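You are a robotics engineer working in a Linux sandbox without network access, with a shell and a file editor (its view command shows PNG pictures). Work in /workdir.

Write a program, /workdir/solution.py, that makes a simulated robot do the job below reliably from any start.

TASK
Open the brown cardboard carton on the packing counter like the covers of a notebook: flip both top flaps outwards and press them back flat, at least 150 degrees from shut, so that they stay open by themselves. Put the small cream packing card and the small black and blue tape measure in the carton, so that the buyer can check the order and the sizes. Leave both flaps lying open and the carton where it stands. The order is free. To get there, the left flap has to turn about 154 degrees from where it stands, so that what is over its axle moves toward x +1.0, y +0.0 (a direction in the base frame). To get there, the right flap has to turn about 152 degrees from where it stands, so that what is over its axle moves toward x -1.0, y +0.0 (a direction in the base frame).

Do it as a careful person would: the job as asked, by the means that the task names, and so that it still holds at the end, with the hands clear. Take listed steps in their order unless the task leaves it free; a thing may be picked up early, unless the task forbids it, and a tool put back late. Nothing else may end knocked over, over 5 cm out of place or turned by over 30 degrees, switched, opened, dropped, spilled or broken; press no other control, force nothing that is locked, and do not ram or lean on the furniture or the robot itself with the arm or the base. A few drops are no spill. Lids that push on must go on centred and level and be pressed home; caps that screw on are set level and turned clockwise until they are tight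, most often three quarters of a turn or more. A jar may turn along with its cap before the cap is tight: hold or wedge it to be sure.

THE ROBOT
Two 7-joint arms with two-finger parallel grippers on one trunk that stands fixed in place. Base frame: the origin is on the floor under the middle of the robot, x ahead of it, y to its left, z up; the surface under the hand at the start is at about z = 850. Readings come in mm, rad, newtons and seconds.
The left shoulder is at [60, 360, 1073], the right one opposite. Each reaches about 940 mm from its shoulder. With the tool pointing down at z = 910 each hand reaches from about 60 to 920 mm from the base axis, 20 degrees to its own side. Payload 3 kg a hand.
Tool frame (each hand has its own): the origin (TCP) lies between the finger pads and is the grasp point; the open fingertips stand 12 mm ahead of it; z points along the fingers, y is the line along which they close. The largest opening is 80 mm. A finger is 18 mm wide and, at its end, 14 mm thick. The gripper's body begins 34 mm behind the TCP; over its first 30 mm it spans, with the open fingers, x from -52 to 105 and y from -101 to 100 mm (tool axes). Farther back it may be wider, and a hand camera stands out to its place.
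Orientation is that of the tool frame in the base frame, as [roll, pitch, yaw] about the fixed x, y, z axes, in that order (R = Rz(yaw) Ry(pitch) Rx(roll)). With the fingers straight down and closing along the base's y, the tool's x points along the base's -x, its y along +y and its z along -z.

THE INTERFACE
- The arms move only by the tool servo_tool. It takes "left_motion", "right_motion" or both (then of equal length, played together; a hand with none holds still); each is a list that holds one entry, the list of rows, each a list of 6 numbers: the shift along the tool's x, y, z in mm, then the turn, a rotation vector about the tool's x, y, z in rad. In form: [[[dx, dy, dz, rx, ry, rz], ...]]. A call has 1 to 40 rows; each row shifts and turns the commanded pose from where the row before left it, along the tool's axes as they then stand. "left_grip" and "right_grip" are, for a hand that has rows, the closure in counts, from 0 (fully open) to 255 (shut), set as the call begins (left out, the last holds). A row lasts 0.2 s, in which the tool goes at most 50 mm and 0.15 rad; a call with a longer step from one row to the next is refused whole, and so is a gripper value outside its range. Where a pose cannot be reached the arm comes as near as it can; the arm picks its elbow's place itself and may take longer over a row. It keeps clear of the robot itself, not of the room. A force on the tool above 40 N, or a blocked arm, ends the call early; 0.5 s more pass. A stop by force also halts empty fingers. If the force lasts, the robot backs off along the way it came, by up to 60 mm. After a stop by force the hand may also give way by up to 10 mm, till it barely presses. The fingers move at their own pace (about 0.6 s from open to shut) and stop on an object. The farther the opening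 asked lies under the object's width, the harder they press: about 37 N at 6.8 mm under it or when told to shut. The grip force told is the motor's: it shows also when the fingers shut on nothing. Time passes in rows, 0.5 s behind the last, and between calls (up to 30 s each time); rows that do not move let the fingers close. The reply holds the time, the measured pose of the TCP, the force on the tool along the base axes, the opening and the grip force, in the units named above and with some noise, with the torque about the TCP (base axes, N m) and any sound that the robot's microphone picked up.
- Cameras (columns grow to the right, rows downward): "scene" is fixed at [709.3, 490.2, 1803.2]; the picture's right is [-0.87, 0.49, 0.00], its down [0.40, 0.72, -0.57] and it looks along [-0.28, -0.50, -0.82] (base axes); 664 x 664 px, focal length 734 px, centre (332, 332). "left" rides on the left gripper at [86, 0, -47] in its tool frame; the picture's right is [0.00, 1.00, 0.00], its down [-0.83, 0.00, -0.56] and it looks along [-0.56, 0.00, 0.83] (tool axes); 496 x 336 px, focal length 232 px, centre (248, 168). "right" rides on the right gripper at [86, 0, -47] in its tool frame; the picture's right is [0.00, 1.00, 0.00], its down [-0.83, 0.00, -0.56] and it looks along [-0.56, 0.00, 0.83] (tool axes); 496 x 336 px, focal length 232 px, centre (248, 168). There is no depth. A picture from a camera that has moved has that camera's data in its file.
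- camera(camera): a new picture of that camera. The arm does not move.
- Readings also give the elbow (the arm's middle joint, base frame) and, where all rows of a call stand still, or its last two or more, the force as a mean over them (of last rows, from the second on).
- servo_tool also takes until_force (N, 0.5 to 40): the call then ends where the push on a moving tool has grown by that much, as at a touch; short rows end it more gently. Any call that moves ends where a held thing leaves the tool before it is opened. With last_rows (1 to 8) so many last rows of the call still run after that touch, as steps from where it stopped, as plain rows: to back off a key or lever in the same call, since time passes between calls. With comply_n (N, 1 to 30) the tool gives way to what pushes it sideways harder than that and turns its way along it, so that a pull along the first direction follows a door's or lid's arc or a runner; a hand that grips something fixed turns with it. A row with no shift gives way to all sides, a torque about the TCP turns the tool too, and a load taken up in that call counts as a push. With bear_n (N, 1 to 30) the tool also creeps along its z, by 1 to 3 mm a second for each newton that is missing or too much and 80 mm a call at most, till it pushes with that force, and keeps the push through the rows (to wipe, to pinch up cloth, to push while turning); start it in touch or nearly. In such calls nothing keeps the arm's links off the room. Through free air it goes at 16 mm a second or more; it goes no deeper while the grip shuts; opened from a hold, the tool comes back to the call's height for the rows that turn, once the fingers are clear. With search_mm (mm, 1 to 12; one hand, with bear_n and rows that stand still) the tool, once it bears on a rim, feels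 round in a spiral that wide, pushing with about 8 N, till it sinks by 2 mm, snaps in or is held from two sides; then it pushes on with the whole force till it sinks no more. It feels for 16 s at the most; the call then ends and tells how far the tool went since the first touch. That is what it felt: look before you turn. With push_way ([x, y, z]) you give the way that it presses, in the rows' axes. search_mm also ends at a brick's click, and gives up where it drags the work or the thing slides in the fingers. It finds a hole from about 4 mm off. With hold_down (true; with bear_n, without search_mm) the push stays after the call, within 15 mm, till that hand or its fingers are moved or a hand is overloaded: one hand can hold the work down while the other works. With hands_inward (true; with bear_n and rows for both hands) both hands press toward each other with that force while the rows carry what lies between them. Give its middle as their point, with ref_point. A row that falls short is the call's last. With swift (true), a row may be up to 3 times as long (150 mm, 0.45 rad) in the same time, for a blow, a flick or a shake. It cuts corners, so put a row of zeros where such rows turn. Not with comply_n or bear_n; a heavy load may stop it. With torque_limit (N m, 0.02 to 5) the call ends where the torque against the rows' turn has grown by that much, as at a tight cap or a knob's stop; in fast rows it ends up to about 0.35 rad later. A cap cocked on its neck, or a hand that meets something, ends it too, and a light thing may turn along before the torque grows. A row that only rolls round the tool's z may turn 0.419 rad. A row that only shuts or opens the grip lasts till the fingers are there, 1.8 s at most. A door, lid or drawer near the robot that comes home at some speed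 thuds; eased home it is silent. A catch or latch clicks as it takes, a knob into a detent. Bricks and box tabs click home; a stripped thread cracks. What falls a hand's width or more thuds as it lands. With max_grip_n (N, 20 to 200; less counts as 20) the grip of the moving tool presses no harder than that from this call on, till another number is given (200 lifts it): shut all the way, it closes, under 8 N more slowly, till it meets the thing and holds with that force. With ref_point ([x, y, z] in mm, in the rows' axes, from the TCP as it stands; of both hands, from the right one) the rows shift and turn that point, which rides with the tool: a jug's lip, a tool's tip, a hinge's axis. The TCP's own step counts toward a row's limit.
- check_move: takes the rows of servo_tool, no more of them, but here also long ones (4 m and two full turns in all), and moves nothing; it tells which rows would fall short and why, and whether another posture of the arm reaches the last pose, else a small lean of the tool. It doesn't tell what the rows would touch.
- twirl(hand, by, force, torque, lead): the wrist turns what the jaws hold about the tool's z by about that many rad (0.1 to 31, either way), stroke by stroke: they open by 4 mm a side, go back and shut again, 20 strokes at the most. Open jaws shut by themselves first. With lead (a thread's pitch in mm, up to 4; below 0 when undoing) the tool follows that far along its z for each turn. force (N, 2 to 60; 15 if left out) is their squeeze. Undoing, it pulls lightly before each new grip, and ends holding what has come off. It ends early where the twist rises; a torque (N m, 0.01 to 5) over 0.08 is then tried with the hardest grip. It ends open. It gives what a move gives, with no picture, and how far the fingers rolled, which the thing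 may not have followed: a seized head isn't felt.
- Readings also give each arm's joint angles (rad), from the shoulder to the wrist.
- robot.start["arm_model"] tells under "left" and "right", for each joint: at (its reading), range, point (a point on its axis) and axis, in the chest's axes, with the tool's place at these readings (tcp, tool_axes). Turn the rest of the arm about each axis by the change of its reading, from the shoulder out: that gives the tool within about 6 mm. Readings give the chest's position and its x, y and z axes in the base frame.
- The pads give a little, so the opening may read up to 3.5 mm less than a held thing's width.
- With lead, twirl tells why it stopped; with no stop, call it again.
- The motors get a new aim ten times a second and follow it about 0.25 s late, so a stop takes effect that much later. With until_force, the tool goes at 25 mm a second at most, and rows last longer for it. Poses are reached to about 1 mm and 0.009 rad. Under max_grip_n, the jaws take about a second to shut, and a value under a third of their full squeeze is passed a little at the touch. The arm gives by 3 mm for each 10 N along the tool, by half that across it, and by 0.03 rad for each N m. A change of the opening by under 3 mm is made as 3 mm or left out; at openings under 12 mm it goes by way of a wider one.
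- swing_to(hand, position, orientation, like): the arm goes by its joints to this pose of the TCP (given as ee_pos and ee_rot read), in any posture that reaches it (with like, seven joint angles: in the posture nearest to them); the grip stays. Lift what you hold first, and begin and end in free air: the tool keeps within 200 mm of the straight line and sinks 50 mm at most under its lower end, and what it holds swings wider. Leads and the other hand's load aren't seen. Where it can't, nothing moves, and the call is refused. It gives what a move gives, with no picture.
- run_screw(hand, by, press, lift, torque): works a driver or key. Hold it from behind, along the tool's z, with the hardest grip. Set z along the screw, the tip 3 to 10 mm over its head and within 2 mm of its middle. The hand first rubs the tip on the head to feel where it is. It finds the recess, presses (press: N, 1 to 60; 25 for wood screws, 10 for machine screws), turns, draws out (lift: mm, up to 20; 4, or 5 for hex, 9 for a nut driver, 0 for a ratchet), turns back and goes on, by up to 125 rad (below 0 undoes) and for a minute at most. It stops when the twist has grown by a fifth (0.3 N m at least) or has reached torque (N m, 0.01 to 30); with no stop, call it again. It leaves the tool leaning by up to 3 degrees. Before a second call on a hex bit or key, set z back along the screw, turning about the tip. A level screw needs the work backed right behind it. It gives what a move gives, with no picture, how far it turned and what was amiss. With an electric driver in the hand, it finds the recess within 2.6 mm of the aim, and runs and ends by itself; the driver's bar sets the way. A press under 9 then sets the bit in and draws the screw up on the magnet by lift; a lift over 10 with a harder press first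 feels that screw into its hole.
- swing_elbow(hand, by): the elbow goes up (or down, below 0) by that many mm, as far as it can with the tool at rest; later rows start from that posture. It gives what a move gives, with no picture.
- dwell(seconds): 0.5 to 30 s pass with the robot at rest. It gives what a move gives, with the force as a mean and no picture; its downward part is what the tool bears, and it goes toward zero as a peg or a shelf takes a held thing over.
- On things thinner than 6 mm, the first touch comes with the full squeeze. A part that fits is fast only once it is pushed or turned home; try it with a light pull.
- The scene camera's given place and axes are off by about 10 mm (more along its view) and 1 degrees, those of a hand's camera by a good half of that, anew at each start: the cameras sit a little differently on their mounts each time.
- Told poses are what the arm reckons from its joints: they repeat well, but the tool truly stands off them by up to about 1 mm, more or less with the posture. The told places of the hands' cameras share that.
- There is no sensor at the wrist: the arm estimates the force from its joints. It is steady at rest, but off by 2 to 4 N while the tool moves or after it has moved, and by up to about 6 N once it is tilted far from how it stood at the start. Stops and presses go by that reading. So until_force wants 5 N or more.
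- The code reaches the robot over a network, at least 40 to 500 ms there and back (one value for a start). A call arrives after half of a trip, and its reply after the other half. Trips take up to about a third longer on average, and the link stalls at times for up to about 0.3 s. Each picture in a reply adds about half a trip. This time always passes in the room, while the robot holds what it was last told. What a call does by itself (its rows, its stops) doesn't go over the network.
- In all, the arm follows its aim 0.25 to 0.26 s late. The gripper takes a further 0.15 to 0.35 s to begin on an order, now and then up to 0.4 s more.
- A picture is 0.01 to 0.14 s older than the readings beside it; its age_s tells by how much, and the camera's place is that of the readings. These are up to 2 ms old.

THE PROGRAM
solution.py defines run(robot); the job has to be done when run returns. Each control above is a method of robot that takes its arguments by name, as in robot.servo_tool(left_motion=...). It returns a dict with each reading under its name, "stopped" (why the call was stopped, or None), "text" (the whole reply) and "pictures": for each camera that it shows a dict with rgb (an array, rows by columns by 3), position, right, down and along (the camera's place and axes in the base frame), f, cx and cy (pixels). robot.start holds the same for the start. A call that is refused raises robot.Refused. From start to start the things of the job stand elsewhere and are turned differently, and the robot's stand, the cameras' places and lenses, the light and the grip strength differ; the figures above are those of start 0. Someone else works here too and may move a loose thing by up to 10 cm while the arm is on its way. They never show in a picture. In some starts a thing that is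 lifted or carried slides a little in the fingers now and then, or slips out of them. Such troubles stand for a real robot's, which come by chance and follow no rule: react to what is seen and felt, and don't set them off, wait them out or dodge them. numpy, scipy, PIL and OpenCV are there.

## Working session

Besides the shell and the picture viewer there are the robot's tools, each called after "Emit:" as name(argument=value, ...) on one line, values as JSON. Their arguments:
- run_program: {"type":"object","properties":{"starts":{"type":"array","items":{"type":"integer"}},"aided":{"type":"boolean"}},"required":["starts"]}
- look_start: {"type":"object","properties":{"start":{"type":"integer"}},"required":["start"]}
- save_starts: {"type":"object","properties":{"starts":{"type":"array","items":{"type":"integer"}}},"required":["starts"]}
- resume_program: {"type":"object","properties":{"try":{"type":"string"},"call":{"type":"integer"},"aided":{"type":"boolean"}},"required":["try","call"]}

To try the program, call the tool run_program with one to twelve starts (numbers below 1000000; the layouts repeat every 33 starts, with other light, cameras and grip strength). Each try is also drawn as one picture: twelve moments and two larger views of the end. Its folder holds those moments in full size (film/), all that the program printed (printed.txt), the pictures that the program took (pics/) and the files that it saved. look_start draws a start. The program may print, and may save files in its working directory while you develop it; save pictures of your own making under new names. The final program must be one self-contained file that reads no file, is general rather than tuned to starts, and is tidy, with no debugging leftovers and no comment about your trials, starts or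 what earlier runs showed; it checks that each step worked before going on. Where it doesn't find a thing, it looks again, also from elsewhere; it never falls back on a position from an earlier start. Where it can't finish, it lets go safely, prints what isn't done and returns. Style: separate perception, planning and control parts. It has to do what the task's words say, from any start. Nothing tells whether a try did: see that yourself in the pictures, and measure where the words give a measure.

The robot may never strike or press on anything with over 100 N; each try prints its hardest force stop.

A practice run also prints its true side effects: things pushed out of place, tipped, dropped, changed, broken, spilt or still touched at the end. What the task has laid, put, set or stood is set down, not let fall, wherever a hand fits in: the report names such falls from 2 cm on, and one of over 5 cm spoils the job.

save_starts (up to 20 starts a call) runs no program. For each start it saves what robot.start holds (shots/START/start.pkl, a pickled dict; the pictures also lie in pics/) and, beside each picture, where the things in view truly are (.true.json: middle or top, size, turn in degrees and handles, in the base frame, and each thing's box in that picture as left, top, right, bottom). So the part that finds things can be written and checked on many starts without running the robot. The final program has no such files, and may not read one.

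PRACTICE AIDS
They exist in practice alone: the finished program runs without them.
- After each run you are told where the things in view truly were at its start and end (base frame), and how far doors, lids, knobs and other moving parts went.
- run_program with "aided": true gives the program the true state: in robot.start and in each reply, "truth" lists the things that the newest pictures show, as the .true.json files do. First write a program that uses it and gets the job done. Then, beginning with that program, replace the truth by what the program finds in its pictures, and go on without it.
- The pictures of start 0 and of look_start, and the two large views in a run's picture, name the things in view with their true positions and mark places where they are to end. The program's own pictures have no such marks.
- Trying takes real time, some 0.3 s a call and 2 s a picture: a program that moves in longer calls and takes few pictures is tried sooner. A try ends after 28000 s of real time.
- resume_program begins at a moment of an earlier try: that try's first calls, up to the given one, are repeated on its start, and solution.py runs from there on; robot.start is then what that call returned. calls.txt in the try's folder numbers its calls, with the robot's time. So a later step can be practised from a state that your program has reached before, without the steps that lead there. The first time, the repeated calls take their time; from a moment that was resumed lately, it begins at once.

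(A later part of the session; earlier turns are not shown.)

```bash
cd /workdir && cat dev/src/30_control.py dev/src/11_things.py
```

```text
# ======================================================================================
# Control
# ======================================================================================

FAST, SLOW, GENTLE = 40.0, 15.0, 5.0    # mm a row
GUARD = 12.0                            # N; a push that ends a move near things


def rows_along(path, step, angle):
    poses = path[:1] + in_steps(path, step, angle)
    return [[float(value) for value in (*a.local(b.position), *a.turn_to(b))] for a, b in zip(poses, poses[1:])]


def grip_counts(opening):
    return int(round(255 * (1 - opening / WIDE)))


class Arms:
    """The two arms and their cameras."""

    def __init__(self, robot):
        self.robot, self.state = robot, robot.start
        self.lenses = {hand: Lens() for hand in HANDS}
        chest = np.array(robot.start["chest position"])
        self.shoulders = {hand: chest + robot.start["arm_model"][hand]["point"][0] for hand in HANDS}

    def pose(self, hand):
        return Pose(np.array(self.state[hand + "_ee_pos"], float),
                    Rotation.from_euler("xyz", self.state[hand + "_ee_rot"]).as_matrix())

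    def opening(self, hand):
        return float(self.state[hand + "_gripper_width"])

    def view(self, hand, reply):
        return View(reply["pictures"][hand], hand, self.opening(hand), self.lenses[hand])

    def look(self, hand):
        return self.view(hand, self.robot.camera(camera=hand))

    def can_follow(self, hand, path):
        rows = rows_along([self.pose(hand)] + path, 1000.0, 2.0)
        try:
            return "would fall short" not in self.robot.check_move(**{hand + "_motion": [rows]})["text"]
        except self.robot.Refused:
            return False

    def servo(self, **arguments):
        """One call of the servo; gives why it was stopped, or None."""
        try:
            self.state = self.robot.servo_tool(**arguments)
        except self.robot.Refused as refusal:
            raise Setback(f"a move was refused: {refusal}") from refusal
        if "left the tool" in (self.state["stopped"] or ""):
            raise Lost("it has slipped out of the fingers")
        return self.state["stopped"]

    def feel(self, hand, path, step, opening=None, **options):
        """Follow a path as far as the tool gets; gives why it was stopped, or None."""
        rows = rows_along([self.pose(hand)] + path, step, 0.13)
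        if opening is not None:
            options[hand + "_grip"] = grip_counts(opening)
        for first in range(0, len(rows), 40):
            stopped = self.servo(**{hand + "_motion": [rows[first:first + 40]]}, **options)
            if stopped:
                return stopped
        return None

    def move(self, hand, path, step=FAST, opening=None, **options):
        stopped = self.feel(hand, path, step, opening, **options)
        if stopped or self.pose(hand).distance(path[-1]) > 15:
            raise Setback(stopped or f"the {hand} hand fell short")

    def move_both(self, goals):
        """Take both hands, with shut fingers, straight to poses in free air, as near as they get."""
        rows = {hand: rows_along([self.pose(hand), goal], FAST, 0.13)[:40] for hand, goal in goals.items()}
        count = max(len(part) for part in rows.values())
        self.servo(**{hand + "_motion": [part + [[0.0] * 6] * (count - len(part))] for hand, part in rows.items()},
                   **{hand + "_grip": grip_counts(SHUT) for hand in goals})

    def swing(self, hand, goal):
        try:
            self.state = self.robot.swing_to(hand=hand, position=goal.position.tolist(),
                                             orientation=Rotation.from_matrix(goal.axes).as_euler("xyz").tolist())
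        except self.robot.Refused as refusal:
            raise Setback(f"a swing was refused: {refusal}") from refusal

    def grip(self, hand, opening):
        self.servo(**{hand + "_motion": [[[0.0] * 6] * 3], hand + "_grip": grip_counts(opening)})

    def drag(self, hand, start, path, force):
        """From `start`, just above a surface: press down on it, and keep pressing along a path."""
        push = {"bear_n": force, "push_way": (-UP @ start.axes).tolist()}
        stopped = self.servo(**{hand + "_motion": [[[0.0] * 6] * 6]}, **push)
        sunk = (self.pose(hand).position - start.position) * UP
        if stopped or abs(sunk[2]) > 12:
            raise Setback(stopped or "the fingers did not bear on the card")
        self.move(hand, [pose.shifted(sunk) for pose in path], 8.0, **push)

    def set_down(self, hand, goal):
        """Lower what the hand holds till it touches, which is expected at `goal`, a little below."""
        for _ in range(4):
            before = self.pose(hand).position[2]
            self.feel(hand, [goal.shifted(-6 * UP)], 2.0, until_force=6)
            height = self.pose(hand).position[2]
            if height < goal.position[2] + 2 or height > before - 1.5:
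                return


def warmth(view):
    """High on cardboard and on the card; linear in the colours, so that blur does not shift its edges."""
    return view.colour[..., 1] - view.colour[..., 2]


def cardboard(view):
    red, green, blue = np.moveaxis(view.colour, 2, 0)
    return ramp((red - blue) / (red + 0.12), 0.12, 0.5) * ramp((green - blue) / (red + 0.12), 0.02, 0.1)


def unlettered(image):
    return cv2.morphologyEx(image, cv2.MORPH_CLOSE, np.ones((5, 5)))


def cream(view):
    red, green, blue = np.moveaxis(view.colour, 2, 0)
    yellowish = ramp((green - blue) / (green + 0.05), 0.015, 0.06) * ramp(blue / (red + 0.01), 0.55, 0.7)
    return unlettered(yellowish * ramp(green, 0.35, 0.55))


def card_tone(view, card):
    """High on a card that lies about here; low on the white counter, and on the darker floor of its own hue."""
    green = view.colour[..., 1]
    paper = np.clip(np.percentile(sample(green, view.project(patch(card.hull())[None])), 75), 0.6, 1.2)
    return 1.6 * unlettered(warmth(view) * ramp(green / paper, 0.5, 0.85))


def lettering(view, card):
    """High all over the written part of a card that lies about here; it shows even where glare takes the colour."""
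    green, size = view.colour[..., 1], int(20 * view.pixels_per_mm(card.middle)) | 1
    paper = cv2.morphologyEx(green, cv2.MORPH_CLOSE, np.ones((size // 3 + 1,) * 2))
    ink = ramp(paper - green, 0.06, 0.18) * ramp(paper, 0.8, 0.95)
    return cv2.morphologyEx(ink, cv2.MORPH_CLOSE, cv2.getStructuringElement(cv2.MORPH_ELLIPSE, (size, size)))


def shaded_cream(view):
    """High on the card even in the carton's shade, where the cardboard is dark brown."""
    red, green, blue = np.moveaxis(view.colour, 2, 0)
    pale = ramp(blue / (red + 0.02), 0.45, 0.6) * ramp(green / (red + 0.02), 0.7, 0.8)
    return pale * ramp(blue / (red + 0.02), 0.97, 0.9) * ramp(green, 0.08, 0.14)


def yellow(view):
    red, green, blue = np.moveaxis(view.colour, 2, 0)
    return ramp(green / (red + 0.02), 0.72, 0.78) * ramp(blue / (red + 0.02), 0.65, 0.45)


def black_or_blue(view):
    red, _, blue = np.moveaxis(view.colour, 2, 0)
    return ramp(red, 0.7, 0.2) * ramp((red - blue) / (red + 0.12), 0.35, 0.15)


def grey_or_blue(view):
    """High on the tape measure in the carton's shade, where all else is brown, red or yellow."""
    red, _, blue = np.moveaxis(view.colour, 2, 0)
    return ramp(red, 0.6, 0.4) * ramp(blue / (red + 0.01), 0.65, 0.8)


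def blueness(view):
    red, _, blue = np.moveaxis(view.colour, 2, 0)
    return ramp((blue - red) / (blue + 0.1), 0.15, 0.35)


def silhouette(view, hull):
    """Points along the outline of a convex body, as weights on its corners, and the outline's normals there."""
    pixels = view.project(hull)
    ring = cv2.convexHull(pixels.astype(np.float32), returnPoints=False)[:, 0]
    corners, weights, normals = np.eye(len(hull)), [], []
    for i, j in zip(ring, np.roll(ring, -1)):
        fewest = np.sqrt(np.linalg.norm(hull[j] - hull[i]))
        count = int(np.clip(np.linalg.norm(pixels[j] - pixels[i]) / 8, fewest, 3 * fewest))
        part = (np.arange(count)[:, None] + 0.5) / count
        weights.append((1 - part) * corners[i] + part * corners[j])
        normals.append(np.tile(unit(pixels[j] - pixels[i] + 1e-9)[::-1] * [1, -1], (count, 1)))
    return np.concatenate(weights), np.concatenate(normals)


def across_outline(view, image, points, normals, steps):
    """The image at these steps (in pixels) out from each point of an outline, and which points are in view."""
    lines = view.project(points)[:, None] + normals[:, None] * steps[:, None]
    return sample(image, lines), sample(view.clear, lines).min(1) > 0.99


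def stands_out(views, images, hull, margin, shifts=np.zeros((1, 3))):
    """For each shift of a body: by how much the images are higher just inside of its outline than just outside."""
    total, count = 0.0, 10
    for view, image in zip(views, images):
        weights, normals = silhouette(view, hull)
        steps = np.array([-1, 1]) * max(margin * view.pixels_per_mm(hull.mean(0)), 2.0)
        points = (weights @ hull + shifts[:, None]).reshape(-1, 3)
        values, seen = across_outline(view, image, points, np.tile(normals, (len(shifts), 1)), steps)
        total = total + ((values[:, 0] - values[:, 1]) * seen).reshape(len(shifts), -1).sum(1)
        count = count + seen.reshape(len(shifts), -1).sum(1)
    return total / count


def edge_offsets(view, image, points, normals, reach):
    """How far out from each point the image falls off, whether it does, and whether the point is in view."""
    reach = np.ceil(max(reach * view.pixels_per_mm(points.mean(0)), 2.0))
    steps = np.arange(-reach - 2, reach + 2.1, 0.5)
    profile, seen = across_outline(view, image, points, normals, steps)
    fall = profile[:, :-8] - profile[:, 8:]
    best = np.argmax(fall * (1 - 0.2 * np.abs(steps[4:-4]) / reach), axis=1)
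    window = profile[np.arange(len(points))[:, None], best[:, None] + np.arange(9)]
    drops = np.maximum(window[:, :-1] - window[:, 1:], 0) + 1e-6
    offsets = steps[best] + drops @ (np.arange(8) + 0.5) * 0.5 / drops.sum(1)
    return offsets, seen & (window[:, 0] - window[:, -1] > np.maximum(0.35 * window[:, 0], 0.03)), seen


def fit_outline(views, images, guess, spreads, hulls_of, reaches):
    """Change the fields of `guess` that `spreads` names, till its outline lies on the images' edges.

    Gives the result and the share of its outline in view that lies on an edge.
    """
    first, spread = np.array([getattr(guess, name) for name in spreads]), np.array(list(spreads.values()))

    def model(scaled):
        return replace(guess, **dict(zip(spreads, first + scaled * spread)))

    def misses(scaled, targets):
        hulls = hulls_of(model(scaled))
        return np.concatenate([scaled] + [np.sum((view.project(weights @ hulls[part]) - pixels) * normals, axis=1)
                                          for view, part, weights, pixels, normals in targets])

    scaled = np.zeros(len(spreads))
    for reach in reaches:
        targets, in_view = [], 0
        for (view, image), (part, hull) in itertools.product(zip(views, images), enumerate(hulls_of(model(scaled)))):
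            weights, normals = silhouette(view, hull)
            offsets, found, seen = edge_offsets(view, image, weights @ hull, normals, reach)
            pixels = view.project(weights @ hull) + offsets[:, None] * normals
            targets.append((view, part, weights[found], pixels[found], normals[found]))
            in_view += seen.sum()
        scaled = least_squares(misses, scaled, args=(targets,), loss="cauchy", f_scale=reach / 5).x
    tolerance = max(1.5, 3.0 * max(view.pixels_per_mm(hulls_of(guess)[0].mean(0)) for view in views))
    return model(scaled), np.sum(np.abs(misses(scaled, targets)[len(spreads):]) < tolerance) / max(in_view, 30)


def level_grid(low, high, pitch, z):
    x, y = np.meshgrid(np.arange(low[0], high[0], pitch), np.arange(low[1], high[1], pitch), indexing="ij")
    return np.stack([x, y, np.full(x.shape, z)], axis=-1)


def blobs(views, images, low, high, z, least_width):
    """The patches that the images agree on at a height, each as x, y, short side, long side, yaw of the short side."""
    pitch = 3.0
    grid = level_grid(low, high, pitch, z)
    total, count = 0.0, 0.0
    for view, image in zip(views, images):
        pixels = view.project(grid)
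        seen = sample(view.clear, pixels) > 0.99
        total, count = total + sample(image, pixels) * seen, count + seen
    mask = ndimage.binary_closing(total > 0.55 * np.maximum(count, 1), iterations=3)
    labels, number = ndimage.label(ndimage.binary_opening(mask, iterations=int(least_width / pitch / 2)))
    result = []
    for label in range(1, number + 1):
        (x, y), (a, b), angle = cv2.minAreaRect(grid[labels == label][:, :2].astype(np.float32))
        result.append((x, y, min(a, b), max(a, b), folded(deg(angle) + (np.pi / 2 if a > b else 0))))
    return result


def best_fit(fits, least_support):
    thing, support = max(fits, key=lambda fit: fit[1], default=(None, 0.0))
    return thing if support > least_support else None


def colour_share(views, colour, points, if_hidden):
    """How much of what the views show of these points has a colour."""
    coloured, seen = 3.0 * if_hidden, 3.0
    for view in views:
        pixels = view.project(points[None])
        clear = sample(view.clear, pixels)
        coloured, seen = coloured + np.sum(clear * (sample(colour(view), pixels) > 0.3)), seen + clear.sum()
    return coloured / seen


def fit_carton(views, guess):
    """One view cannot tell the flaps' angles well, so it leaves them as they are."""
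    images, spreads = [warmth(view) for view in views], {"x": 30, "y": 30, "yaw": 0.2}
    if len(views) > 1:
        spreads.update(plus_angle=0.3, minus_angle=0.3)
        for side in (-1, 1):
            angles = np.append(guess.angle(side), deg(np.arange(0, 171, 5)))
            flaps = [guess.with_angle(side, angle).flap(side) for angle in angles]
            scores = np.concatenate([stands_out(views, images, flap, 8.0) for flap in flaps])
            if scores.max() > max(1.3 * scores[0], 0.08):
                guess = guess.with_angle(side, angles[scores.argmax()])
    carton, support = fit_outline(views, images, guess, spreads, lambda carton: carton.hulls()[1:], (16, 8, 4, 4))
    brown = min(colour_share(views, cardboard, patch(carton.flap(side), 30.0), 1) for side in (-1, 1))
    return carton, support * min(brown / 0.6, 1.0)


def brown_patches(views):
    patches = blobs(views, [cardboard(view) for view in views], (100, -700), (1150, 800), HINGE + 8, 40)
    return sorted((patch for patch in patches if patch[3] > 250), key=lambda patch: -patch[2] * patch[3])


def find_carton(views, scene=None, last=None):
    """The carton with its flaps' angles: near where it was last seen, or else wherever it stands."""
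    carton = best_fit([fit_carton(views, last)], 0.55) if last else None
    if carton or len(views) < 2:
        return carton
    guesses = []
    for x, y, _, _, yaw in brown_patches(views):
        yaws = (last.yaw, last.yaw + folded(yaw - last.yaw)) if last else (yaw,)
        shifts = np.arange(-1.5, 1.6, 0.25) * FLAP_WIDTH if last else (0,)
        guesses += [Carton(*(np.array([x, y]) + shift * heading(yaw)[:2]), yaw, 0.2, 0.2)
                    for yaw, shift in itertools.product(yaws, shifts)]
    return best_fit([fit_carton(views, guess) for guess in guesses], 0.55)


def places(views, scene):
    """Where a loose thing may lie, as views, corners and height: in or on the carton, and on the counter."""
    middle = scene.carton.middle[:2]
    around = [view.without(scene.carton.hulls()) for view in views]
    return [(views, middle - 300, middle + 300, SHIRTS), (around, (scene.edge, -900), (scene.wall, 900), TOP)]


def fit_card(views, images, guess, hull_of=Card.hull):
    spreads = {"x": 30, "y": 30, "yaw": 0.3}
    card, support = fit_outline(views, images, guess, spreads, lambda card: [hull_of(card)], (18, 9, 4, 4))
    return replace(card, yaw=folded(card.yaw)), support


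def fit_lying_card(views, guess, carton):
    if guess.level == SHIRTS:
        return fit_card(views, [cream(view) for view in views], guess, lambda card: carton.draped(card.hull()))
    fits = [fit_card(views, [card_tone(view, guess) for view in views], guess)]
    if fits[0][1] < 0.6:
        fits.append(fit_card(views, [lettering(view, guess) for view in views], guess, partial(Card.hull, margin=6.5)))
    return max(fits, key=lambda fit: fit[1])


def card_guesses(views, low, high, level):
    patches = blobs(views, [cream(view) for view in views], low, high, level, 25)
    return [Card(x, y, yaw, level) for x, y, short, long, yaw in patches if 70 < long < 170 and short < 110]


def search_card(views, scene):
    for some, low, high, level in places(views, scene):
        for guess in card_guesses(some, low, high, level):
            if scene.carton.bears(guess) if level == SHIRTS else not scene.carton.holds(guess):
                card, support = fit_lying_card(some, guess, scene.carton)
                if max(colour_share([view], cream, patch(card.hull()), 0) for view in some) > 0.45:
                    yield card, support


def search_ends(views, carton, colour, length, low, high):
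    """Places between the shirts and an end wall, each with how much more of a colour it shows than the rest there.

    The thing's face is `length` long, and reaches from `low` to `high`, which are given along the carton and up.
    """
    across = np.arange(-108, 109, 4.0)
    for view, end in itertools.product(views, (-1, 1)):
        points = np.array([[carton.point(part, end * along, FLOOR + up) for part in across]
                           for along, up in np.linspace(low, high, 5)])
        pixels = view.project(points)
        entry = end * carton.local(view.on_level(pixels, SHIRTS + 4))[..., 1]
        seen = sample(view.clear, pixels) * (entry > SHIRTS_HALF_LENGTH + 5) * (entry < HALF_LENGTH - 7)
        shown = (sample(colour(view), pixels) * seen).sum(0) / np.maximum(seen.sum(0), 2)
        for middle in across[np.abs(across) < HALF_WIDTH - length / 2]:
            within = np.abs(across - middle) < length / 2
            yield carton.point(middle, end * END_PLACE, 0)[:2], shown[within].mean() - shown[~within].mean()


def standing_cards(views, carton):
    """In an end of the carton, the card leans on the wall or on the shirts."""
    for face in (((160, 28), (174, 58)), ((152, 28), (144, 58))):
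        for place, score in search_ends(views, carton, shaded_cream, CARD_LENGTH, *face):
            yield Card(*place, carton.yaw + np.pi / 2, FLOOR), score


def find_card(views, scene, last=None):
    """The card: near where it is expected, or else wherever it is, even if glare hides it in most of the views."""
    standing = best_fit(standing_cards(views, scene.carton), 0.6)
    expected = last and last.level != FLOOR and best_fit([fit_lying_card(views, last, scene.carton)], 0.6)
    return (expected
            or last and last.level == FLOOR and standing
            or best_fit(search_card(views, scene), 0.5)
            or best_fit([fit for view in views for fit in search_card([view], scene)], 0.65)
            or standing)


def find_held_card(view, pose):
    """The corners, in the tool frame, of the card in the fingers of a hand at this pose; or None."""
    between_pads = Pose(pose.position, np.roll(pose.axes, 1, axis=1))
    views = [view.without(pose.placed(hand_corners(SHUT))).within(between_pads)]
    guesses = [replace(guess, yaw=guess.yaw + twist) for guess in card_guesses(views, (-100, -170), (170, 170), 0.0)
               for twist in deg([0, -25, 25, 90])]
    fits = [fit_card(views, [cream(view)], guess) for guess in guesses]
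    card = best_fit([fit for fit in fits if fit[0].gaps(np.zeros((1, 3))) < 15], 0.6)
    return card and np.roll(card.hull(), -1, axis=1)


def fit_tape(views, images, guess):
    return fit_outline(views, images, guess, {"x": 30, "y": 30, "yaw": 0.5}, lambda tape: [tape.hull()], (8, 5, 4, 4))


def shows_blue(views, tape):
    points = tape.middle + (tape.hull() - tape.middle) * np.linspace(0.1, 1, 10)[:, None, None]
    return max(sample(blueness(view), view.project(points)).mean() for view in views) > 0.02


def best_outline(views, images, seed):
    """The place near a seed, and the yaw, at which the tape measure's outline stands out the most."""
    shifts = level_grid((-30, -30), (31, 31), 5.0, 0.0).reshape(-1, 3)
    tapes = [replace(seed, yaw=yaw) for yaw in deg(np.arange(0, 180 if seed.upright else 360, 15))]
    scores = np.array([stands_out(views, images, tape.hull(), 5.0, shifts) for tape in tapes])
    tape, shift = np.unravel_index(scores.argmax(), scores.shape)
    return replace(tapes[tape], x=seed.x + shifts[shift, 0], y=seed.y + shifts[shift, 1])


def standing_tapes(views, carton):
    """In an end of the carton, the round top of the tape measure shows."""
    for place, score in search_ends(views, carton, grey_or_blue, TAPE_LENGTH - 10, (152, 60), (172, 60)):
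        yield Tape(*place, carton.yaw, FLOOR, True), score


def search_tape(views, scene, last):
    """The tape measure on the counter or on the shirts: near where it is expected, or else wherever it is."""
    images, found = [black_or_blue(view) for view in views], []
    solid = [ramp(image, 0.1, 0.7) for image in images]

    def showing(tape, masked):
        hidden = [scene.carton.may_hide(tape.middle, view.position) for view in views]
        return [part if hide else view for view, part, hide in zip(views, masked, hidden)]

    for masked, low, high, level in places(views, scene):
        seeds = []
        for upright in (True, False):
            patches = blobs(masked, solid, low, high, Tape(0, 0, 0, level, upright).middle[2], 15)
            seeds += [Tape(x, y, yaw, level, upright) for x, y, _, long, yaw in patches if 35 < long < 130]
        seeds = [seed for seed in seeds if shows_blue(masked, seed)]
        if last and last.level == level:
            if tape := best_fit([fit_tape(showing(last, masked), images, last)], 0.8):
                return tape
            seeds += [replace(last, upright=upright) for upright in (True, False)]
        for seed in seeds:
            some = showing(seed, masked)
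            tape, support = fit_tape(some, images, best_outline(some, images, seed))
            found.append((tape, support * stands_out(some, images, tape.hull(), 4.0)[0]))
    return best_fit(found, 0.22)


def find_tape(views, scene, last=None):
    standing = best_fit(standing_tapes(views, scene.carton), 0.65)
    return last and last.level == FLOOR and standing or search_tape(views, scene, last) or standing


def find_bottle(views, scene, last=None):
    """The bottle, if it stands upright: by its yellow cap."""
    images = [yellow(view) for view in views]
    patches = blobs(views, images, (scene.edge, -900), (scene.wall, 900), Bottle(0, 0).middle[2], 12)
    fits = [fit_outline(views, [warmth(view) for view in views], Bottle(x, y), {"x": 20, "y": 20},
                        lambda bottle: [bottle.hull()], (12, 6, 3)) for x, y, _, long, _ in patches if long < 110]
    return best_fit([fit for fit in fits if stands_out(views, images, fit[0].hull(), 5.0) > 0.35], 0.5)


FINDERS = {"carton": find_carton, "tape": find_tape, "card": find_card, "bottle": find_bottle}
```

```bash
cd /workdir && cat dev/src/10_view.py dev/src/12_room.py; cat dev/debug.py dev/rp.py dev/mk.sh dev/ls.py; cat dev/t13.py dev/t37.py
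```

```text
# ======================================================================================
# Perception
# ======================================================================================

def sample(image, pixels):
    """The image's values at a two-dimensional array of pixels; 0 outside of it."""
    return cv2.remap(image, pixels.astype(np.float32), None, cv2.INTER_LINEAR)


def ramp(value, low, high):
    return np.clip((value - low) / (high - low), 0.0, 1.0).astype(np.float32)


class Lens(NamedTuple):
    """How a hand camera differs from its data: a shift and a turn in its axes, and its colour cast."""
    mount: np.ndarray = np.zeros(6)
    tint: np.ndarray = np.ones(3)


class View:
    """A hand camera's picture, with its colours scaled so that the counter's white is (1, 1, 1)."""

    def __init__(self, picture, hand, opening, lens):
        self.rgb = cv2.GaussianBlur(np.asarray(picture["rgb"], np.float32), (0, 0), 0.7)
        self.hand, self.opening, self.focal = hand, opening, float(picture["f"])
        self.middle = np.array([picture["cx"], picture["cy"]]) - 0.5
        told_axes = np.column_stack([picture[name] for name in ("right", "down", "along")])
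        self.told = Pose(np.array(picture["position"], float), Rotation.from_matrix(told_axes).as_matrix())
        self.clear = self._clear_of_fingers(opening)
        self.pale = self.rgb[(self.rgb.min(2) > np.maximum(0.7 * self.rgb.max(2), 70)) & (self.clear > 0)]
        self.white = np.percentile(self.pale.max(1), 60) if len(self.pale) > 3000 else 220.0
        self.mount(lens.mount)
        self.balance(lens.tint)

    def mount(self, mount):
        self.position = self.told.position + self.told.axes @ mount[:3]
        self.axes = self.told.axes @ turn(mount[3:])

    def balance(self, tint):
        self.colour = (self.rgb / (self.white * tint)).astype(np.float32)

    def _clear_of_fingers(self, opening):
        """1 where the picture shows the room, 0 where it may show the hand's own fingers."""
        clear = np.ones(self.rgb.shape[:2], np.float32)
        for side in (-1, 1):
            corners = np.array([(x, side * (opening / 2 + y), z) for x in (-16, 16)
                                for y, z in ((-8, 17), (22, 17), (-8, -16), (40, -34), (-2, -34))])
            local = (corners - CAMERA_PLACE) @ CAMERA_AXES
            pixels = self.middle + self.focal * local[:, :2] / local[:, 2:]
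            cv2.fillConvexPoly(clear, cv2.convexHull(pixels.astype(np.int32)), 0.0)
        return clear

    def without(self, hulls):
        """The same view, with what these convex bodies cover left out."""
        view = copy.copy(self)
        view.clear = self.clear.copy()
        for hull in hulls:
            pixels = np.clip(self.project(hull), -1e4, 1e4).astype(np.int32)
            cv2.fillConvexPoly(view.clear, cv2.convexHull(pixels), 0.0)
        return view

    def within(self, pose):
        """The same view, in the frame of a pose."""
        view = copy.copy(self)
        view.position, view.axes = pose.local(self.position), pose.axes.T @ self.axes
        return view

    def project(self, points):
        local = (points - self.position) @ self.axes
        return self.middle + self.focal * local[..., :2] / np.maximum(local[..., 2:], 1.0)

    def rays(self, pixels):
        flat = (pixels - self.middle) / self.focal
        return np.concatenate([flat, np.ones_like(flat[..., :1])], axis=-1) @ self.axes.T

    def on_level(self, pixels, z):
        rays = self.rays(pixels)
        return self.position + rays * (z - self.position[2]) / np.minimum(rays[..., 2:], -0.05)

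    def pixels_per_mm(self, point):
        return self.focal / np.linalg.norm(point - self.position)


def colour_cast(views):
    pale = np.concatenate([view.pale[view.pale.max(1) > 0.8 * view.white] for view in views])
    pale = pale[pale.max(1) < 250]
    if len(pale) < 1000:
        return np.ones(3)
    tint = np.median(pale / pale.max(1, keepdims=True), axis=0)
    return tint / tint.max()


def shared_features(views):
    """For each pair of views: both, and the pixels at which they show the same features."""
    sift = cv2.SIFT_create(contrastThreshold=0.015)
    features = []
    for view in views:
        keys, descriptors = sift.detectAndCompute(view.rgb.mean(2).astype(np.uint8), view.clear.astype(np.uint8))
        if len(keys) > 1:
            features.append((view, np.array([key.pt for key in keys]) - 0.25, descriptors))
    pairs = []
    for (view_a, pixels_a, marks_a), (view_b, pixels_b, marks_b) in itertools.combinations(features, 2):
        matches = cv2.BFMatcher().knnMatch(marks_a, marks_b, k=2)
        good = np.array([(a.queryIdx, a.trainIdx) for a, b in matches if a.distance < 0.75 * b.distance])
        if len(good) and np.linalg.norm(view_a.position - view_b.position) > 40:
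            pairs.append((view_a, view_b, pixels_a[good[:, 0]], pixels_b[good[:, 1]]))
    return pairs


def find_pads(views):
    """The pixel amid the dark pads of the shut fingers, which stay put while the room changes; or None."""
    brightest = np.max([view.rgb.mean(2) / view.white for view in views], axis=0)
    dark = ndimage.binary_opening((brightest < 0.5) & (views[0].clear == 0), iterations=5)
    expected = views[0].project(views[0].told.position + views[0].told.axes @ PADS)
    pixel = np.array(ndimage.center_of_mass(dark)[::-1]) if dark.any() else None
    return pixel if pixel is not None and np.linalg.norm(pixel - expected) < 40 else None


def calibrate(views):
    """Find both hands' lenses, and apply them to the views.

    The rays of shared features have to meet, and the finger pads have to show where they are.
    """
    pairs = shared_features(views)
    shut = [[view for view in views if view.hand == hand and view.opening < 2] for hand in HANDS]
    pads = [(some[0], pixel) for some in shut if len(some) > 2 and (pixel := find_pads(some)) is not None]
    spread = np.array([5.0] * 3 + [deg(0.5)] * 3)

    def mounts(scaled):
        return dict(zip(HANDS, scaled.reshape(2, 6) * spread))

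    def misses(scaled):
        for view in views:
            view.mount(mounts(scaled)[view.hand])
        result = [0.5 * scaled]
        for view, pixel in pads:
            result.append(np.tile(0.2 * (view.project(view.told.position + view.told.axes @ PADS) - pixel), 40))
        for a, b, pixels_a, pixels_b in pairs:
            rays_a, rays_b, base = a.rays(pixels_a), b.rays(pixels_b), b.position - a.position
            plane_a, plane_b = np.cross(base, rays_a), np.cross(base, rays_b)
            slope = np.hypot(np.linalg.norm(plane_a @ b.axes[:, :2], axis=1),
                             np.linalg.norm(plane_b @ a.axes[:, :2], axis=1))
            result.append(a.focal * np.sum(plane_a * rays_b, axis=1) / slope)
        return np.concatenate(result)

    scaled = np.zeros(12)
    for tolerance in (3.0, 1.0, 0.4):
        scaled = least_squares(misses, scaled, loss="cauchy", f_scale=tolerance).x
    lenses = {hand: Lens(mount, colour_cast([view for view in views if view.hand == hand]))
              for hand, mount in mounts(scaled).items()}
    for view in views:
        view.mount(lenses[view.hand].mount)
        view.balance(lenses[view.hand].tint)
    return lenses


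def find_counter(views):
    """The x of the counter's front edge and of the wall behind it, or None."""
    pitch = 2.0
    grid = level_grid((150, -650), (1250, 500), pitch, TOP)
    steps, ridges = [], []
    for view in views:
        pixels = view.project(grid)
        seen = ndimage.minimum_filter1d(sample(view.clear, pixels), 15, axis=0) > 0.99
        level = np.log(sample(view.colour.mean(2), pixels) + 0.1)
        step = ndimage.gaussian_filter1d(level, 1.0, axis=0, order=1)
        ridge = ndimage.gaussian_filter1d(level, 2.0, axis=0, order=2)
        steps.append(np.where(seen, np.clip(step, -0.03, 0.03), np.nan))
        ridges.append(np.where(seen, np.clip(ridge, -0.004, 0.004), np.nan))
    x = grid[:, 0, 0]

    def profile(images):
        stack = np.concatenate(images, axis=1)
        return np.nansum(stack, axis=1) / (np.isfinite(stack).sum(1) + 100)

    front = profile(steps) * (x < 650)
    if front.max() < 0.008:
        return None
    near = np.abs(x - x[front.argmax()]) <= 3 * pitch
    edge = np.average(x[near], weights=np.maximum(front[near] - 0.5 * front.max(), 0))
    return edge, x[np.argmax(profile(ridges) * (x > edge + 400))]


def agreement(views, images, grid):
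    """How well the fine detail of the images matches at each point of a level grid."""
    total, own, count = 0.0, 0.0, 0.0
    for view, image in zip(views, images):
        pixels = view.project(grid)
        seen = cv2.blur(sample(view.clear, pixels), (9, 9)) > 0.99
        detail = sample(image, pixels)
        detail -= cv2.blur(detail, (7, 7))
        detail *= (seen / np.sqrt(cv2.blur((detail ** 2).sum(2), (7, 7)) + 0.02 ** 2))[..., None]
        total, own, count = total + detail, own + (detail ** 2).sum(2), count + seen
    shared = cv2.blur((total ** 2).sum(2) - own, (7, 7)) / np.maximum(count * (count - 1), 1)
    return np.where(count >= 3, shared - 0.6 / np.maximum(count, 1), 0).astype(np.float32)


def find_clutter(views, edge, wall):
    """Points on what stands on the counter: where the views agree, and most see nothing better along their rays."""
    pitch, low = 3.0, np.array([edge + 10, -750])
    floor = np.array([(x, y, TOP) for x in (edge - 250, edge + 4) for y in (-250, 250)])
    views = [view.without([floor + (view.position[1] + y) * LEFT for y in (-450, 0, 450)]) for view in views]
    grids = [level_grid(low, (wall - 20, 800), pitch, z) for z in TOP + np.arange(0, 250, 8.0)]
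    light_and_hue = np.array([[0.33, 0.7], [0.33, 0], [0.33, -0.7]], np.float32)
    images = [np.log(view.colour + 0.15) @ light_and_hue for view in views]
    scores = [agreement(views, images, grid) for grid in grids]
    points = np.concatenate([grid[score > 0.2] for grid, score in zip(grids, scores)])
    values = np.concatenate([score[score > 0.2] for score in scores])
    votes = np.zeros(len(points))
    for view in views:
        rows, columns = view.clear.shape
        pixels = np.mgrid[:columns:2, :rows:2].T
        best = np.max([sample(score, (view.on_level(pixels, grid[0, 0, 2])[..., 1::-1] - low[::-1]) / pitch)
                       for grid, score in zip(grids, scores)], axis=0)
        at = (view.project(points) / 2).T[::-1]
        rival = ndimage.map_coordinates(best * view.clear[::2, ::2], at, order=1)
        votes += (rival > 0) * np.where(values > 0.85 * rival, 1.0, -2.0)
    points = points[(votes > 0) & (points[:, 2] > TOP + 10)]
    return points[cKDTree(points).query_ball_point(points, 14.0, return_length=True) >= 18]


def find_marks(views, edge, wall):
    """Points where most views show detail on the plain counter, as on things too low to count as clutter."""
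    grid, count, marked = level_grid((edge + 14, -800), (wall - 20, 800), 3.0, TOP + 2), 0, 0
    for view in views:
        pixels = view.project(grid)
        seen = cv2.blur(sample(view.clear, pixels), (7, 7)) > 0.99
        slope = ndimage.gaussian_gradient_magnitude(np.log(sample(view.colour.mean(2), pixels) + 0.1), 1.0)
        count, marked = count + seen, marked + (seen & (slope > 0.025))
    return grid[::2, ::2][(marked > 0.65 * np.maximum(count, 2))[::2, ::2]]


def foreign(points, scene):
    """The points that belong to none of the things of the job."""
    other = np.any(np.abs(scene.carton.local(points)) > np.array([HALF_WIDTH, HALF_LENGTH]) + 22, axis=1)
    if scene.tape:
        other &= np.linalg.norm((points - scene.tape.middle)[:, :2], axis=1) > 52
    if scene.bottle:
        ahead, aside, _ = (points - scene.bottle.middle).T
        other &= np.hypot(np.minimum(ahead, 0), aside) > BOTTLE_RADIUS + 20     # what shows through it misleads
    if scene.card:
        other &= scene.card.gaps(points) > 10
    return points[other]


def columns_under(points):
    tops = {}
    for x, y, z in points:
        cell = (round(x / 12) * 12, round(y / 12) * 12)
        tops[cell] = max(z, tops.get(cell, TOP))
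    return np.array([(x, y, z) for (x, y), top in tops.items() for z in np.arange(top, TOP, -25)]).reshape(-1, 3)




# ---- dev only
import time as _time, os as _os
np.set_printoptions(precision=1, suppress=True, linewidth=200)
_LOG=open('log.txt','w'); _TR={}; _N=Counter()
def _log(*a): print(*a,file=_LOG,flush=True)
class _Robot:
    def __init__(s,r): s.r=r; s.start=r.start; s.Refused=r.Refused; s.note(r.start); s.t=0
    def note(s,rep):
        t=rep.get('truth')
        if t:
            for x in (t.get('things',t) if isinstance(t,dict) else t): _TR[x['name']]=x
    def __getattr__(s,name):
        def call(**k):
            _N['all']+=1; rep=getattr(s.r,name)(**k); s.note(rep); _N[name]+=1
            if name=='check_move':
                if 'fall short' in rep['text']: _log('      check',rep['text'].split('(',1)[-1][:90].replace('\n',' '))
            elif name!='camera':
                hs=[h for h in HANDS if h+'_motion' in k or k.get('hand')==h]
                if len(hs)==1:
                    h=hs[0]; _log('      #%d %5.1f %s'%(_N['all'],rep['time'],h[0]),len(k.get(h+'_motion',[[]])[0]),np.array(rep[h+'_ee_pos']),'F',rep[h+'_ft_force'],'w',rep[h+'_gripper_width'],'q',np.array(rep[h+'_joint angles']),'ez',rep[h+'_elbow'][2],(rep['stopped'] or '')[:110],*[x for x in rep if 'sound' in x and rep[x]])
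            return rep
        return call
def _T(k):
    r=[t for n,t in _TR.items() if k in n]; return r[0] if r else None
import pickle as _pk, dataclasses as _dc
_REC=[]
_view=Arms.view
def _v(self,hand,reply):
    v=_view(self,hand,reply); v.tag=(_N['camera'],hand,self.opening(hand)); v.arms=self; return v
Arms.view=_v
def _plain(x):
    if _dc.is_dataclass(x): return (type(x).__name__,{f.name:_plain(getattr(x,f.name)) for f in _dc.fields(x)})
    return x
def _rec(name,views,a,r):
    _REC.append(dict(fn=name,views=[v.tag+tuple(v.arms.lenses[v.hand]) for v in views],args=[_plain(x) for x in a],res=_plain(r),truth=copy.deepcopy(_TR)))
def _wrap(name):
    f=globals()[name]
    def g(views,*a):
        t0=_time.time(); r=f(views,*a); s=''; _rec(name,views,a,r)
        if r and name=='find_carton':
            s=np.array([r.x,r.y,*np.degrees([r.yaw,r.plus_angle,r.minus_angle])]); t=_T('carton')
            if t: s=f"{s} err {np.array([r.x-t['centre'][0],r.y-t['centre'][1],np.degrees(folded(r.yaw-deg(t['yaw'])))])} true {_T('left flap')['now']} {_T('right flap')['now']}"
        elif r and name=='find_bottle':
            t=_T('water bottle'); s=f"{r.middle[:2]} true {t and (t['centre'],t['tilt'])}"
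        elif r:
            t=_T('packing card' if name=='find_card' else 'tape measure'); s=f"{r.middle} {np.degrees(r.yaw):.0f} {getattr(r,'upright','')}"
            if t: s+=f" err {np.array([*(r.middle-t['centre']),np.degrees(folded(r.yaw-deg(t['yaw']+90*(name=='find_card'))))])}"
        _log('   ','[%d]'%(len(_REC)-1),name,len(views),s or None,'%.1fs'%(_time.time()-t0)); return r
    globals()[name]=g
for _n in ('find_carton','find_card','find_tape','find_bottle'): _wrap(_n)
FINDERS.update(tape=find_tape,card=find_card,carton=find_carton,bottle=find_bottle)
_fh=find_held_card
def find_held_card(view,pose):
    r=_fh(view,pose); held=scooped_card(1); k=_T('packing card')
    _REC.append(dict(fn='find_held_card',views=[view.tag+tuple(view.arms.lenses[view.hand])],args=[tuple(pose),held],res=r,truth=copy.deepcopy(_TR)))
    f=lambda h:(pose.placed(h).mean(0),np.round(pose.placed(h)[:,2].min(),1))
    _log('    [%d] held'%(len(_REC)-1),'seen',*(f(r) if r is not None else [None]),'true',k and (k['centre'],k['foot_top_z'][0])); return r
_choose=Job.choose
def _c(self,plans,load=None):
    t0=_time.time(); p,r=_choose(self,plans,load); _log('    plan',p.hand,p.start.position,'z',np.round(p.start.axes[:,2],2).tolist(),'cost %.0f room %.0f open %.0f'%(p.cost,p.room,p.opening),'%.1fs'%(_time.time()-t0)); return p,r
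Job.choose=_c
for _n in ('open_flap','put_tape','put_card','wipe_card','take_stock','shift_bottle'):
    def _mk(n,f):
        def g(self,*a,**k):
            _log(n,*a)
            try: return f(self,*a,**k)
            except Setback as e: _log('  SETBACK',e); raise
        return g
    setattr(Job,_n,_mk(_n,getattr(Job,_n)))
_grip=Arms.grip
def _g(self,hand,opening):
    def show(tag):
        rep=self.robot.r.camera(camera='scene'); self.robot.note(rep); _N['camera']+=1; k=_T('packing card'); _log('    card',tag,k['centre'],k['tilt'],k['foot_top_z'])
    card=opening==AJAR and _TR and self.opening(hand)<5
    if card: show('before')
    _grip(self,hand,opening)
    if card: show('after')
Arms.grip=_g
_mv=Arms.move
def _m(self,hand,path,step=FAST,*a,**k):
    if _TR and len(path)==1 and step==SLOW and 8<self.opening(hand)<16:
        for p in path:
            _mv(self,hand,[p],step,*a,**k); rep=self.robot.r.camera(camera='scene'); self.robot.note(rep); _N['camera']+=1; c=_T('packing card'); _log('    card out',c['centre'],c['tilt'],c['foot_top_z'])
    else: _mv(self,hand,path,step,*a,**k)
Arms.move=_m
_run=run
def run(robot):
    t0=_time.time()
    try: _run(_Robot(robot))
    finally: _pk.dump(_REC,open('rec.pkl','wb'))
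    _log('END',dict(_N),'%.0fs'%(_time.time()-t0))
import glob,time,sys,pickle,os
os.chdir('/workdir/dev')
exec(''.join(open(f).read() for f in sorted(glob.glob('src/[012]*.py'))))
import vis
np.set_printoptions(precision=1,suppress=True,linewidth=200)
def T(tr,k):
    r=[t for n,t in tr.items() if k in n]; return r[0] if r else None
def unplain(x):
    if isinstance(x,tuple) and len(x)==2 and isinstance(x[0],str) and x[0]=='Scene': x[1].setdefault('shoulders',None); x[1].setdefault('unseen',set())
    if isinstance(x,tuple) and len(x)==2 and isinstance(x[1],dict): return globals()[x[0]](**{k:unplain(v) for k,v in x[1].items()})
    return x
def rundir(n): return n if os.path.isdir(n) else '../runs/'+n
def recs(d): return pickle.load(open(rundir(d)+'/rec.pkl','rb'))
def picfile(d,n,h):
    fs=sorted(glob.glob(rundir(d)+'/pics/*.png')); return f'{rundir(d)}/pics/000_{h}.png' if n==0 else [f for f in fs if '/000_' not in f][n-1]
def getviews(d,r): return [View(vis.load(picfile(d,f,h)),h,o,Lens(m,t)) for f,h,o,m,t in r['views']]
def get(d,i):
    r=recs(d)[i]; return getviews(d,r),[unplain(a) for a in r['args']],r
def draw(v,hulls,col=(0,255,0),im=None,s=2):
    if im is None: im=cv2.resize(np.clip(v.rgb,0,255).astype(np.uint8),None,fx=s,fy=s)
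    for h in hulls:
        p=((v.project(h)+.5)*s-.5); cv2.polylines(im,[cv2.convexHull(np.clip(p,-1e4,1e4).astype(np.int32))],True,col,1)
    return im
cd /workdir; cat dev/src/*.py > solution.py; [ "$1" = clean ] || cat dev/debug.py >> solution.py; python3 -c "import ast;ast.parse(open('solution.py').read())"; wc -l solution.py
import sys,glob,re
for n in sys.argv[1:]:
  for d in sorted(glob.glob('/workdir/runs/'+n+'*')):
    print('==',d.split('/')[-1]); chk=0
    for l in open(d+'/log.txt'):
        l=l.rstrip()
        if l.startswith('      check'): chk+=1; continue
        if l.startswith('      #'): continue
        m=re.search(r'(find_\w+) .*err \[(.*?)\]',l)
        if m:
            e=[abs(float(x)) for x in m[2].split()]
            bad=max(e[:2])>(3.5 if 'tape' not in l else 5) or e[-1]>(8 if 'tape' in l else 3)
            t=re.search(r'\[([^\[]*)\] err .* true (\S+) (\S+)',l)
            if t:
                a=sorted(map(float,t[1].split()[-2:])); b=sorted(map(float,t.groups()[1:])); bad|=max(abs(a[0]-b[0]),abs(a[1]-b[1]))>4
            if not bad: continue
        if l.startswith('take_stock'): continue
        if l.startswith('    plan'):
            c=float(re.search(r'cost (\S+)',l)[1]); r=float(re.search(r'room (\S+)',l)[1])
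            if not chk and r>=10 and c<150: continue
        print(re.sub(r' +',' ',l)[:150],f'<{chk} checks failed>' if chk else ''); chk=0
__name__='x'; exec(open('/workdir/dev/t5.py').read())
import re
def final_scene(d):
    f=f'/tmp/sc_{d}.pkl'
    if os.path.exists(f): return unplain(pickle.load(open(f,'rb')))
    sc=scene_of(d); R=recs(d)
    i=[k for k,r in enumerate(R) if r['fn']=='find_card' and len(r['views'])==1][0]
    last=lambda fn: unplain([r for r in R[:i] if r['fn']==fn and r['res']][-1]['res'])
    sc.carton,sc.tape,sc.card=last('find_carton'),last('find_tape'),last('find_card')
    import dataclasses as dc
    pl=lambda x:(type(x).__name__,{f.name:pl(getattr(x,f.name)) for f in dc.fields(x)}) if dc.is_dataclass(x) else x
    pickle.dump(pl(sc),open(f,'wb')); return sc
RUNS=sorted({int(d.split('start')[1])%33:os.path.basename(d) for d in sorted(glob.glob('../runs/024_*')+glob.glob('../runs/039_*'))}.items())
exec(open('/workdir/dev/t13.py').read())
import dataclasses as dc
def first_scene(d):
    f=f'/tmp/sc0_{d}.pkl'
    if os.path.exists(f): return unplain(pickle.load(open(f,'rb')))
    sc=scene_of(d)
    pl=lambda x:(type(x).__name__,{f.name:pl(getattr(x,f.name)) for f in dc.fields(x)}) if dc.is_dataclass(x) else x
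    pickle.dump(pl(sc),open(f,'wb')); return sc
ALL=sorted({int(d.split('start')[1])%33:os.path.basename(d) for d in sorted(glob.glob('../runs/024_*')+glob.glob('../runs/039_*')+glob.glob('../runs/04[2-7]_*')) if os.path.exists(d+'/rec.pkl') and os.path.getsize(d+'/rec.pkl')>20000}.items())
if len(sys.argv)>1:
  for s,d in ALL[int(sys.argv[1])::2]:
    try: sc=first_scene(d)
    except Exception as e: print(s,d,'?',repr(e)[:50]); continue
    t=time.time(); order=flaps_before_tape(sc,[1,-1]); t=time.time()-t
    for side in order: sc.carton=sc.carton.with_angle(side,FLAP_FLAT)
    def best(stow):
        ps=sorted(tape_picks(sc,stow),key=lambda p:price(sc,p))
        if not ps: return 'none',None
        p=ps[0]; g=p.legs[1][0]
        q=min([*tape_slots(sc,p,sc.tape,end_costs(sc)),*tape_rests(sc,p,sc.tape)],key=lambda p:price(sc,p))
        return '%s o%.0f h%.0f lean%3.0f room%3.0f price%4.0f -> %s end %2.0f room%3.0f price%4.0f'%(p.hand[0],p.opening,g.position[2]-sc.tape.level,np.degrees(np.arcsin(g.axes[2,0])),p.room,price(sc,p),'SLOT' if q.goal.level==FLOOR else 'rest',np.sign(sc.carton.local(q.goal.middle)[1]),q.room,price(sc,q)),q
    out,q=best(False)
    if q and q.goal.level!=FLOOR:
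        sc.tape=q.goal; sc.carton=sc.carton.with_angle(1,FLAP_FLAT).with_angle(-1,FLAP_FLAT); out+='  THEN '+best(True)[0]
    print('%2d'%s,order,'%.0fs'%t,out,flush=True)
```

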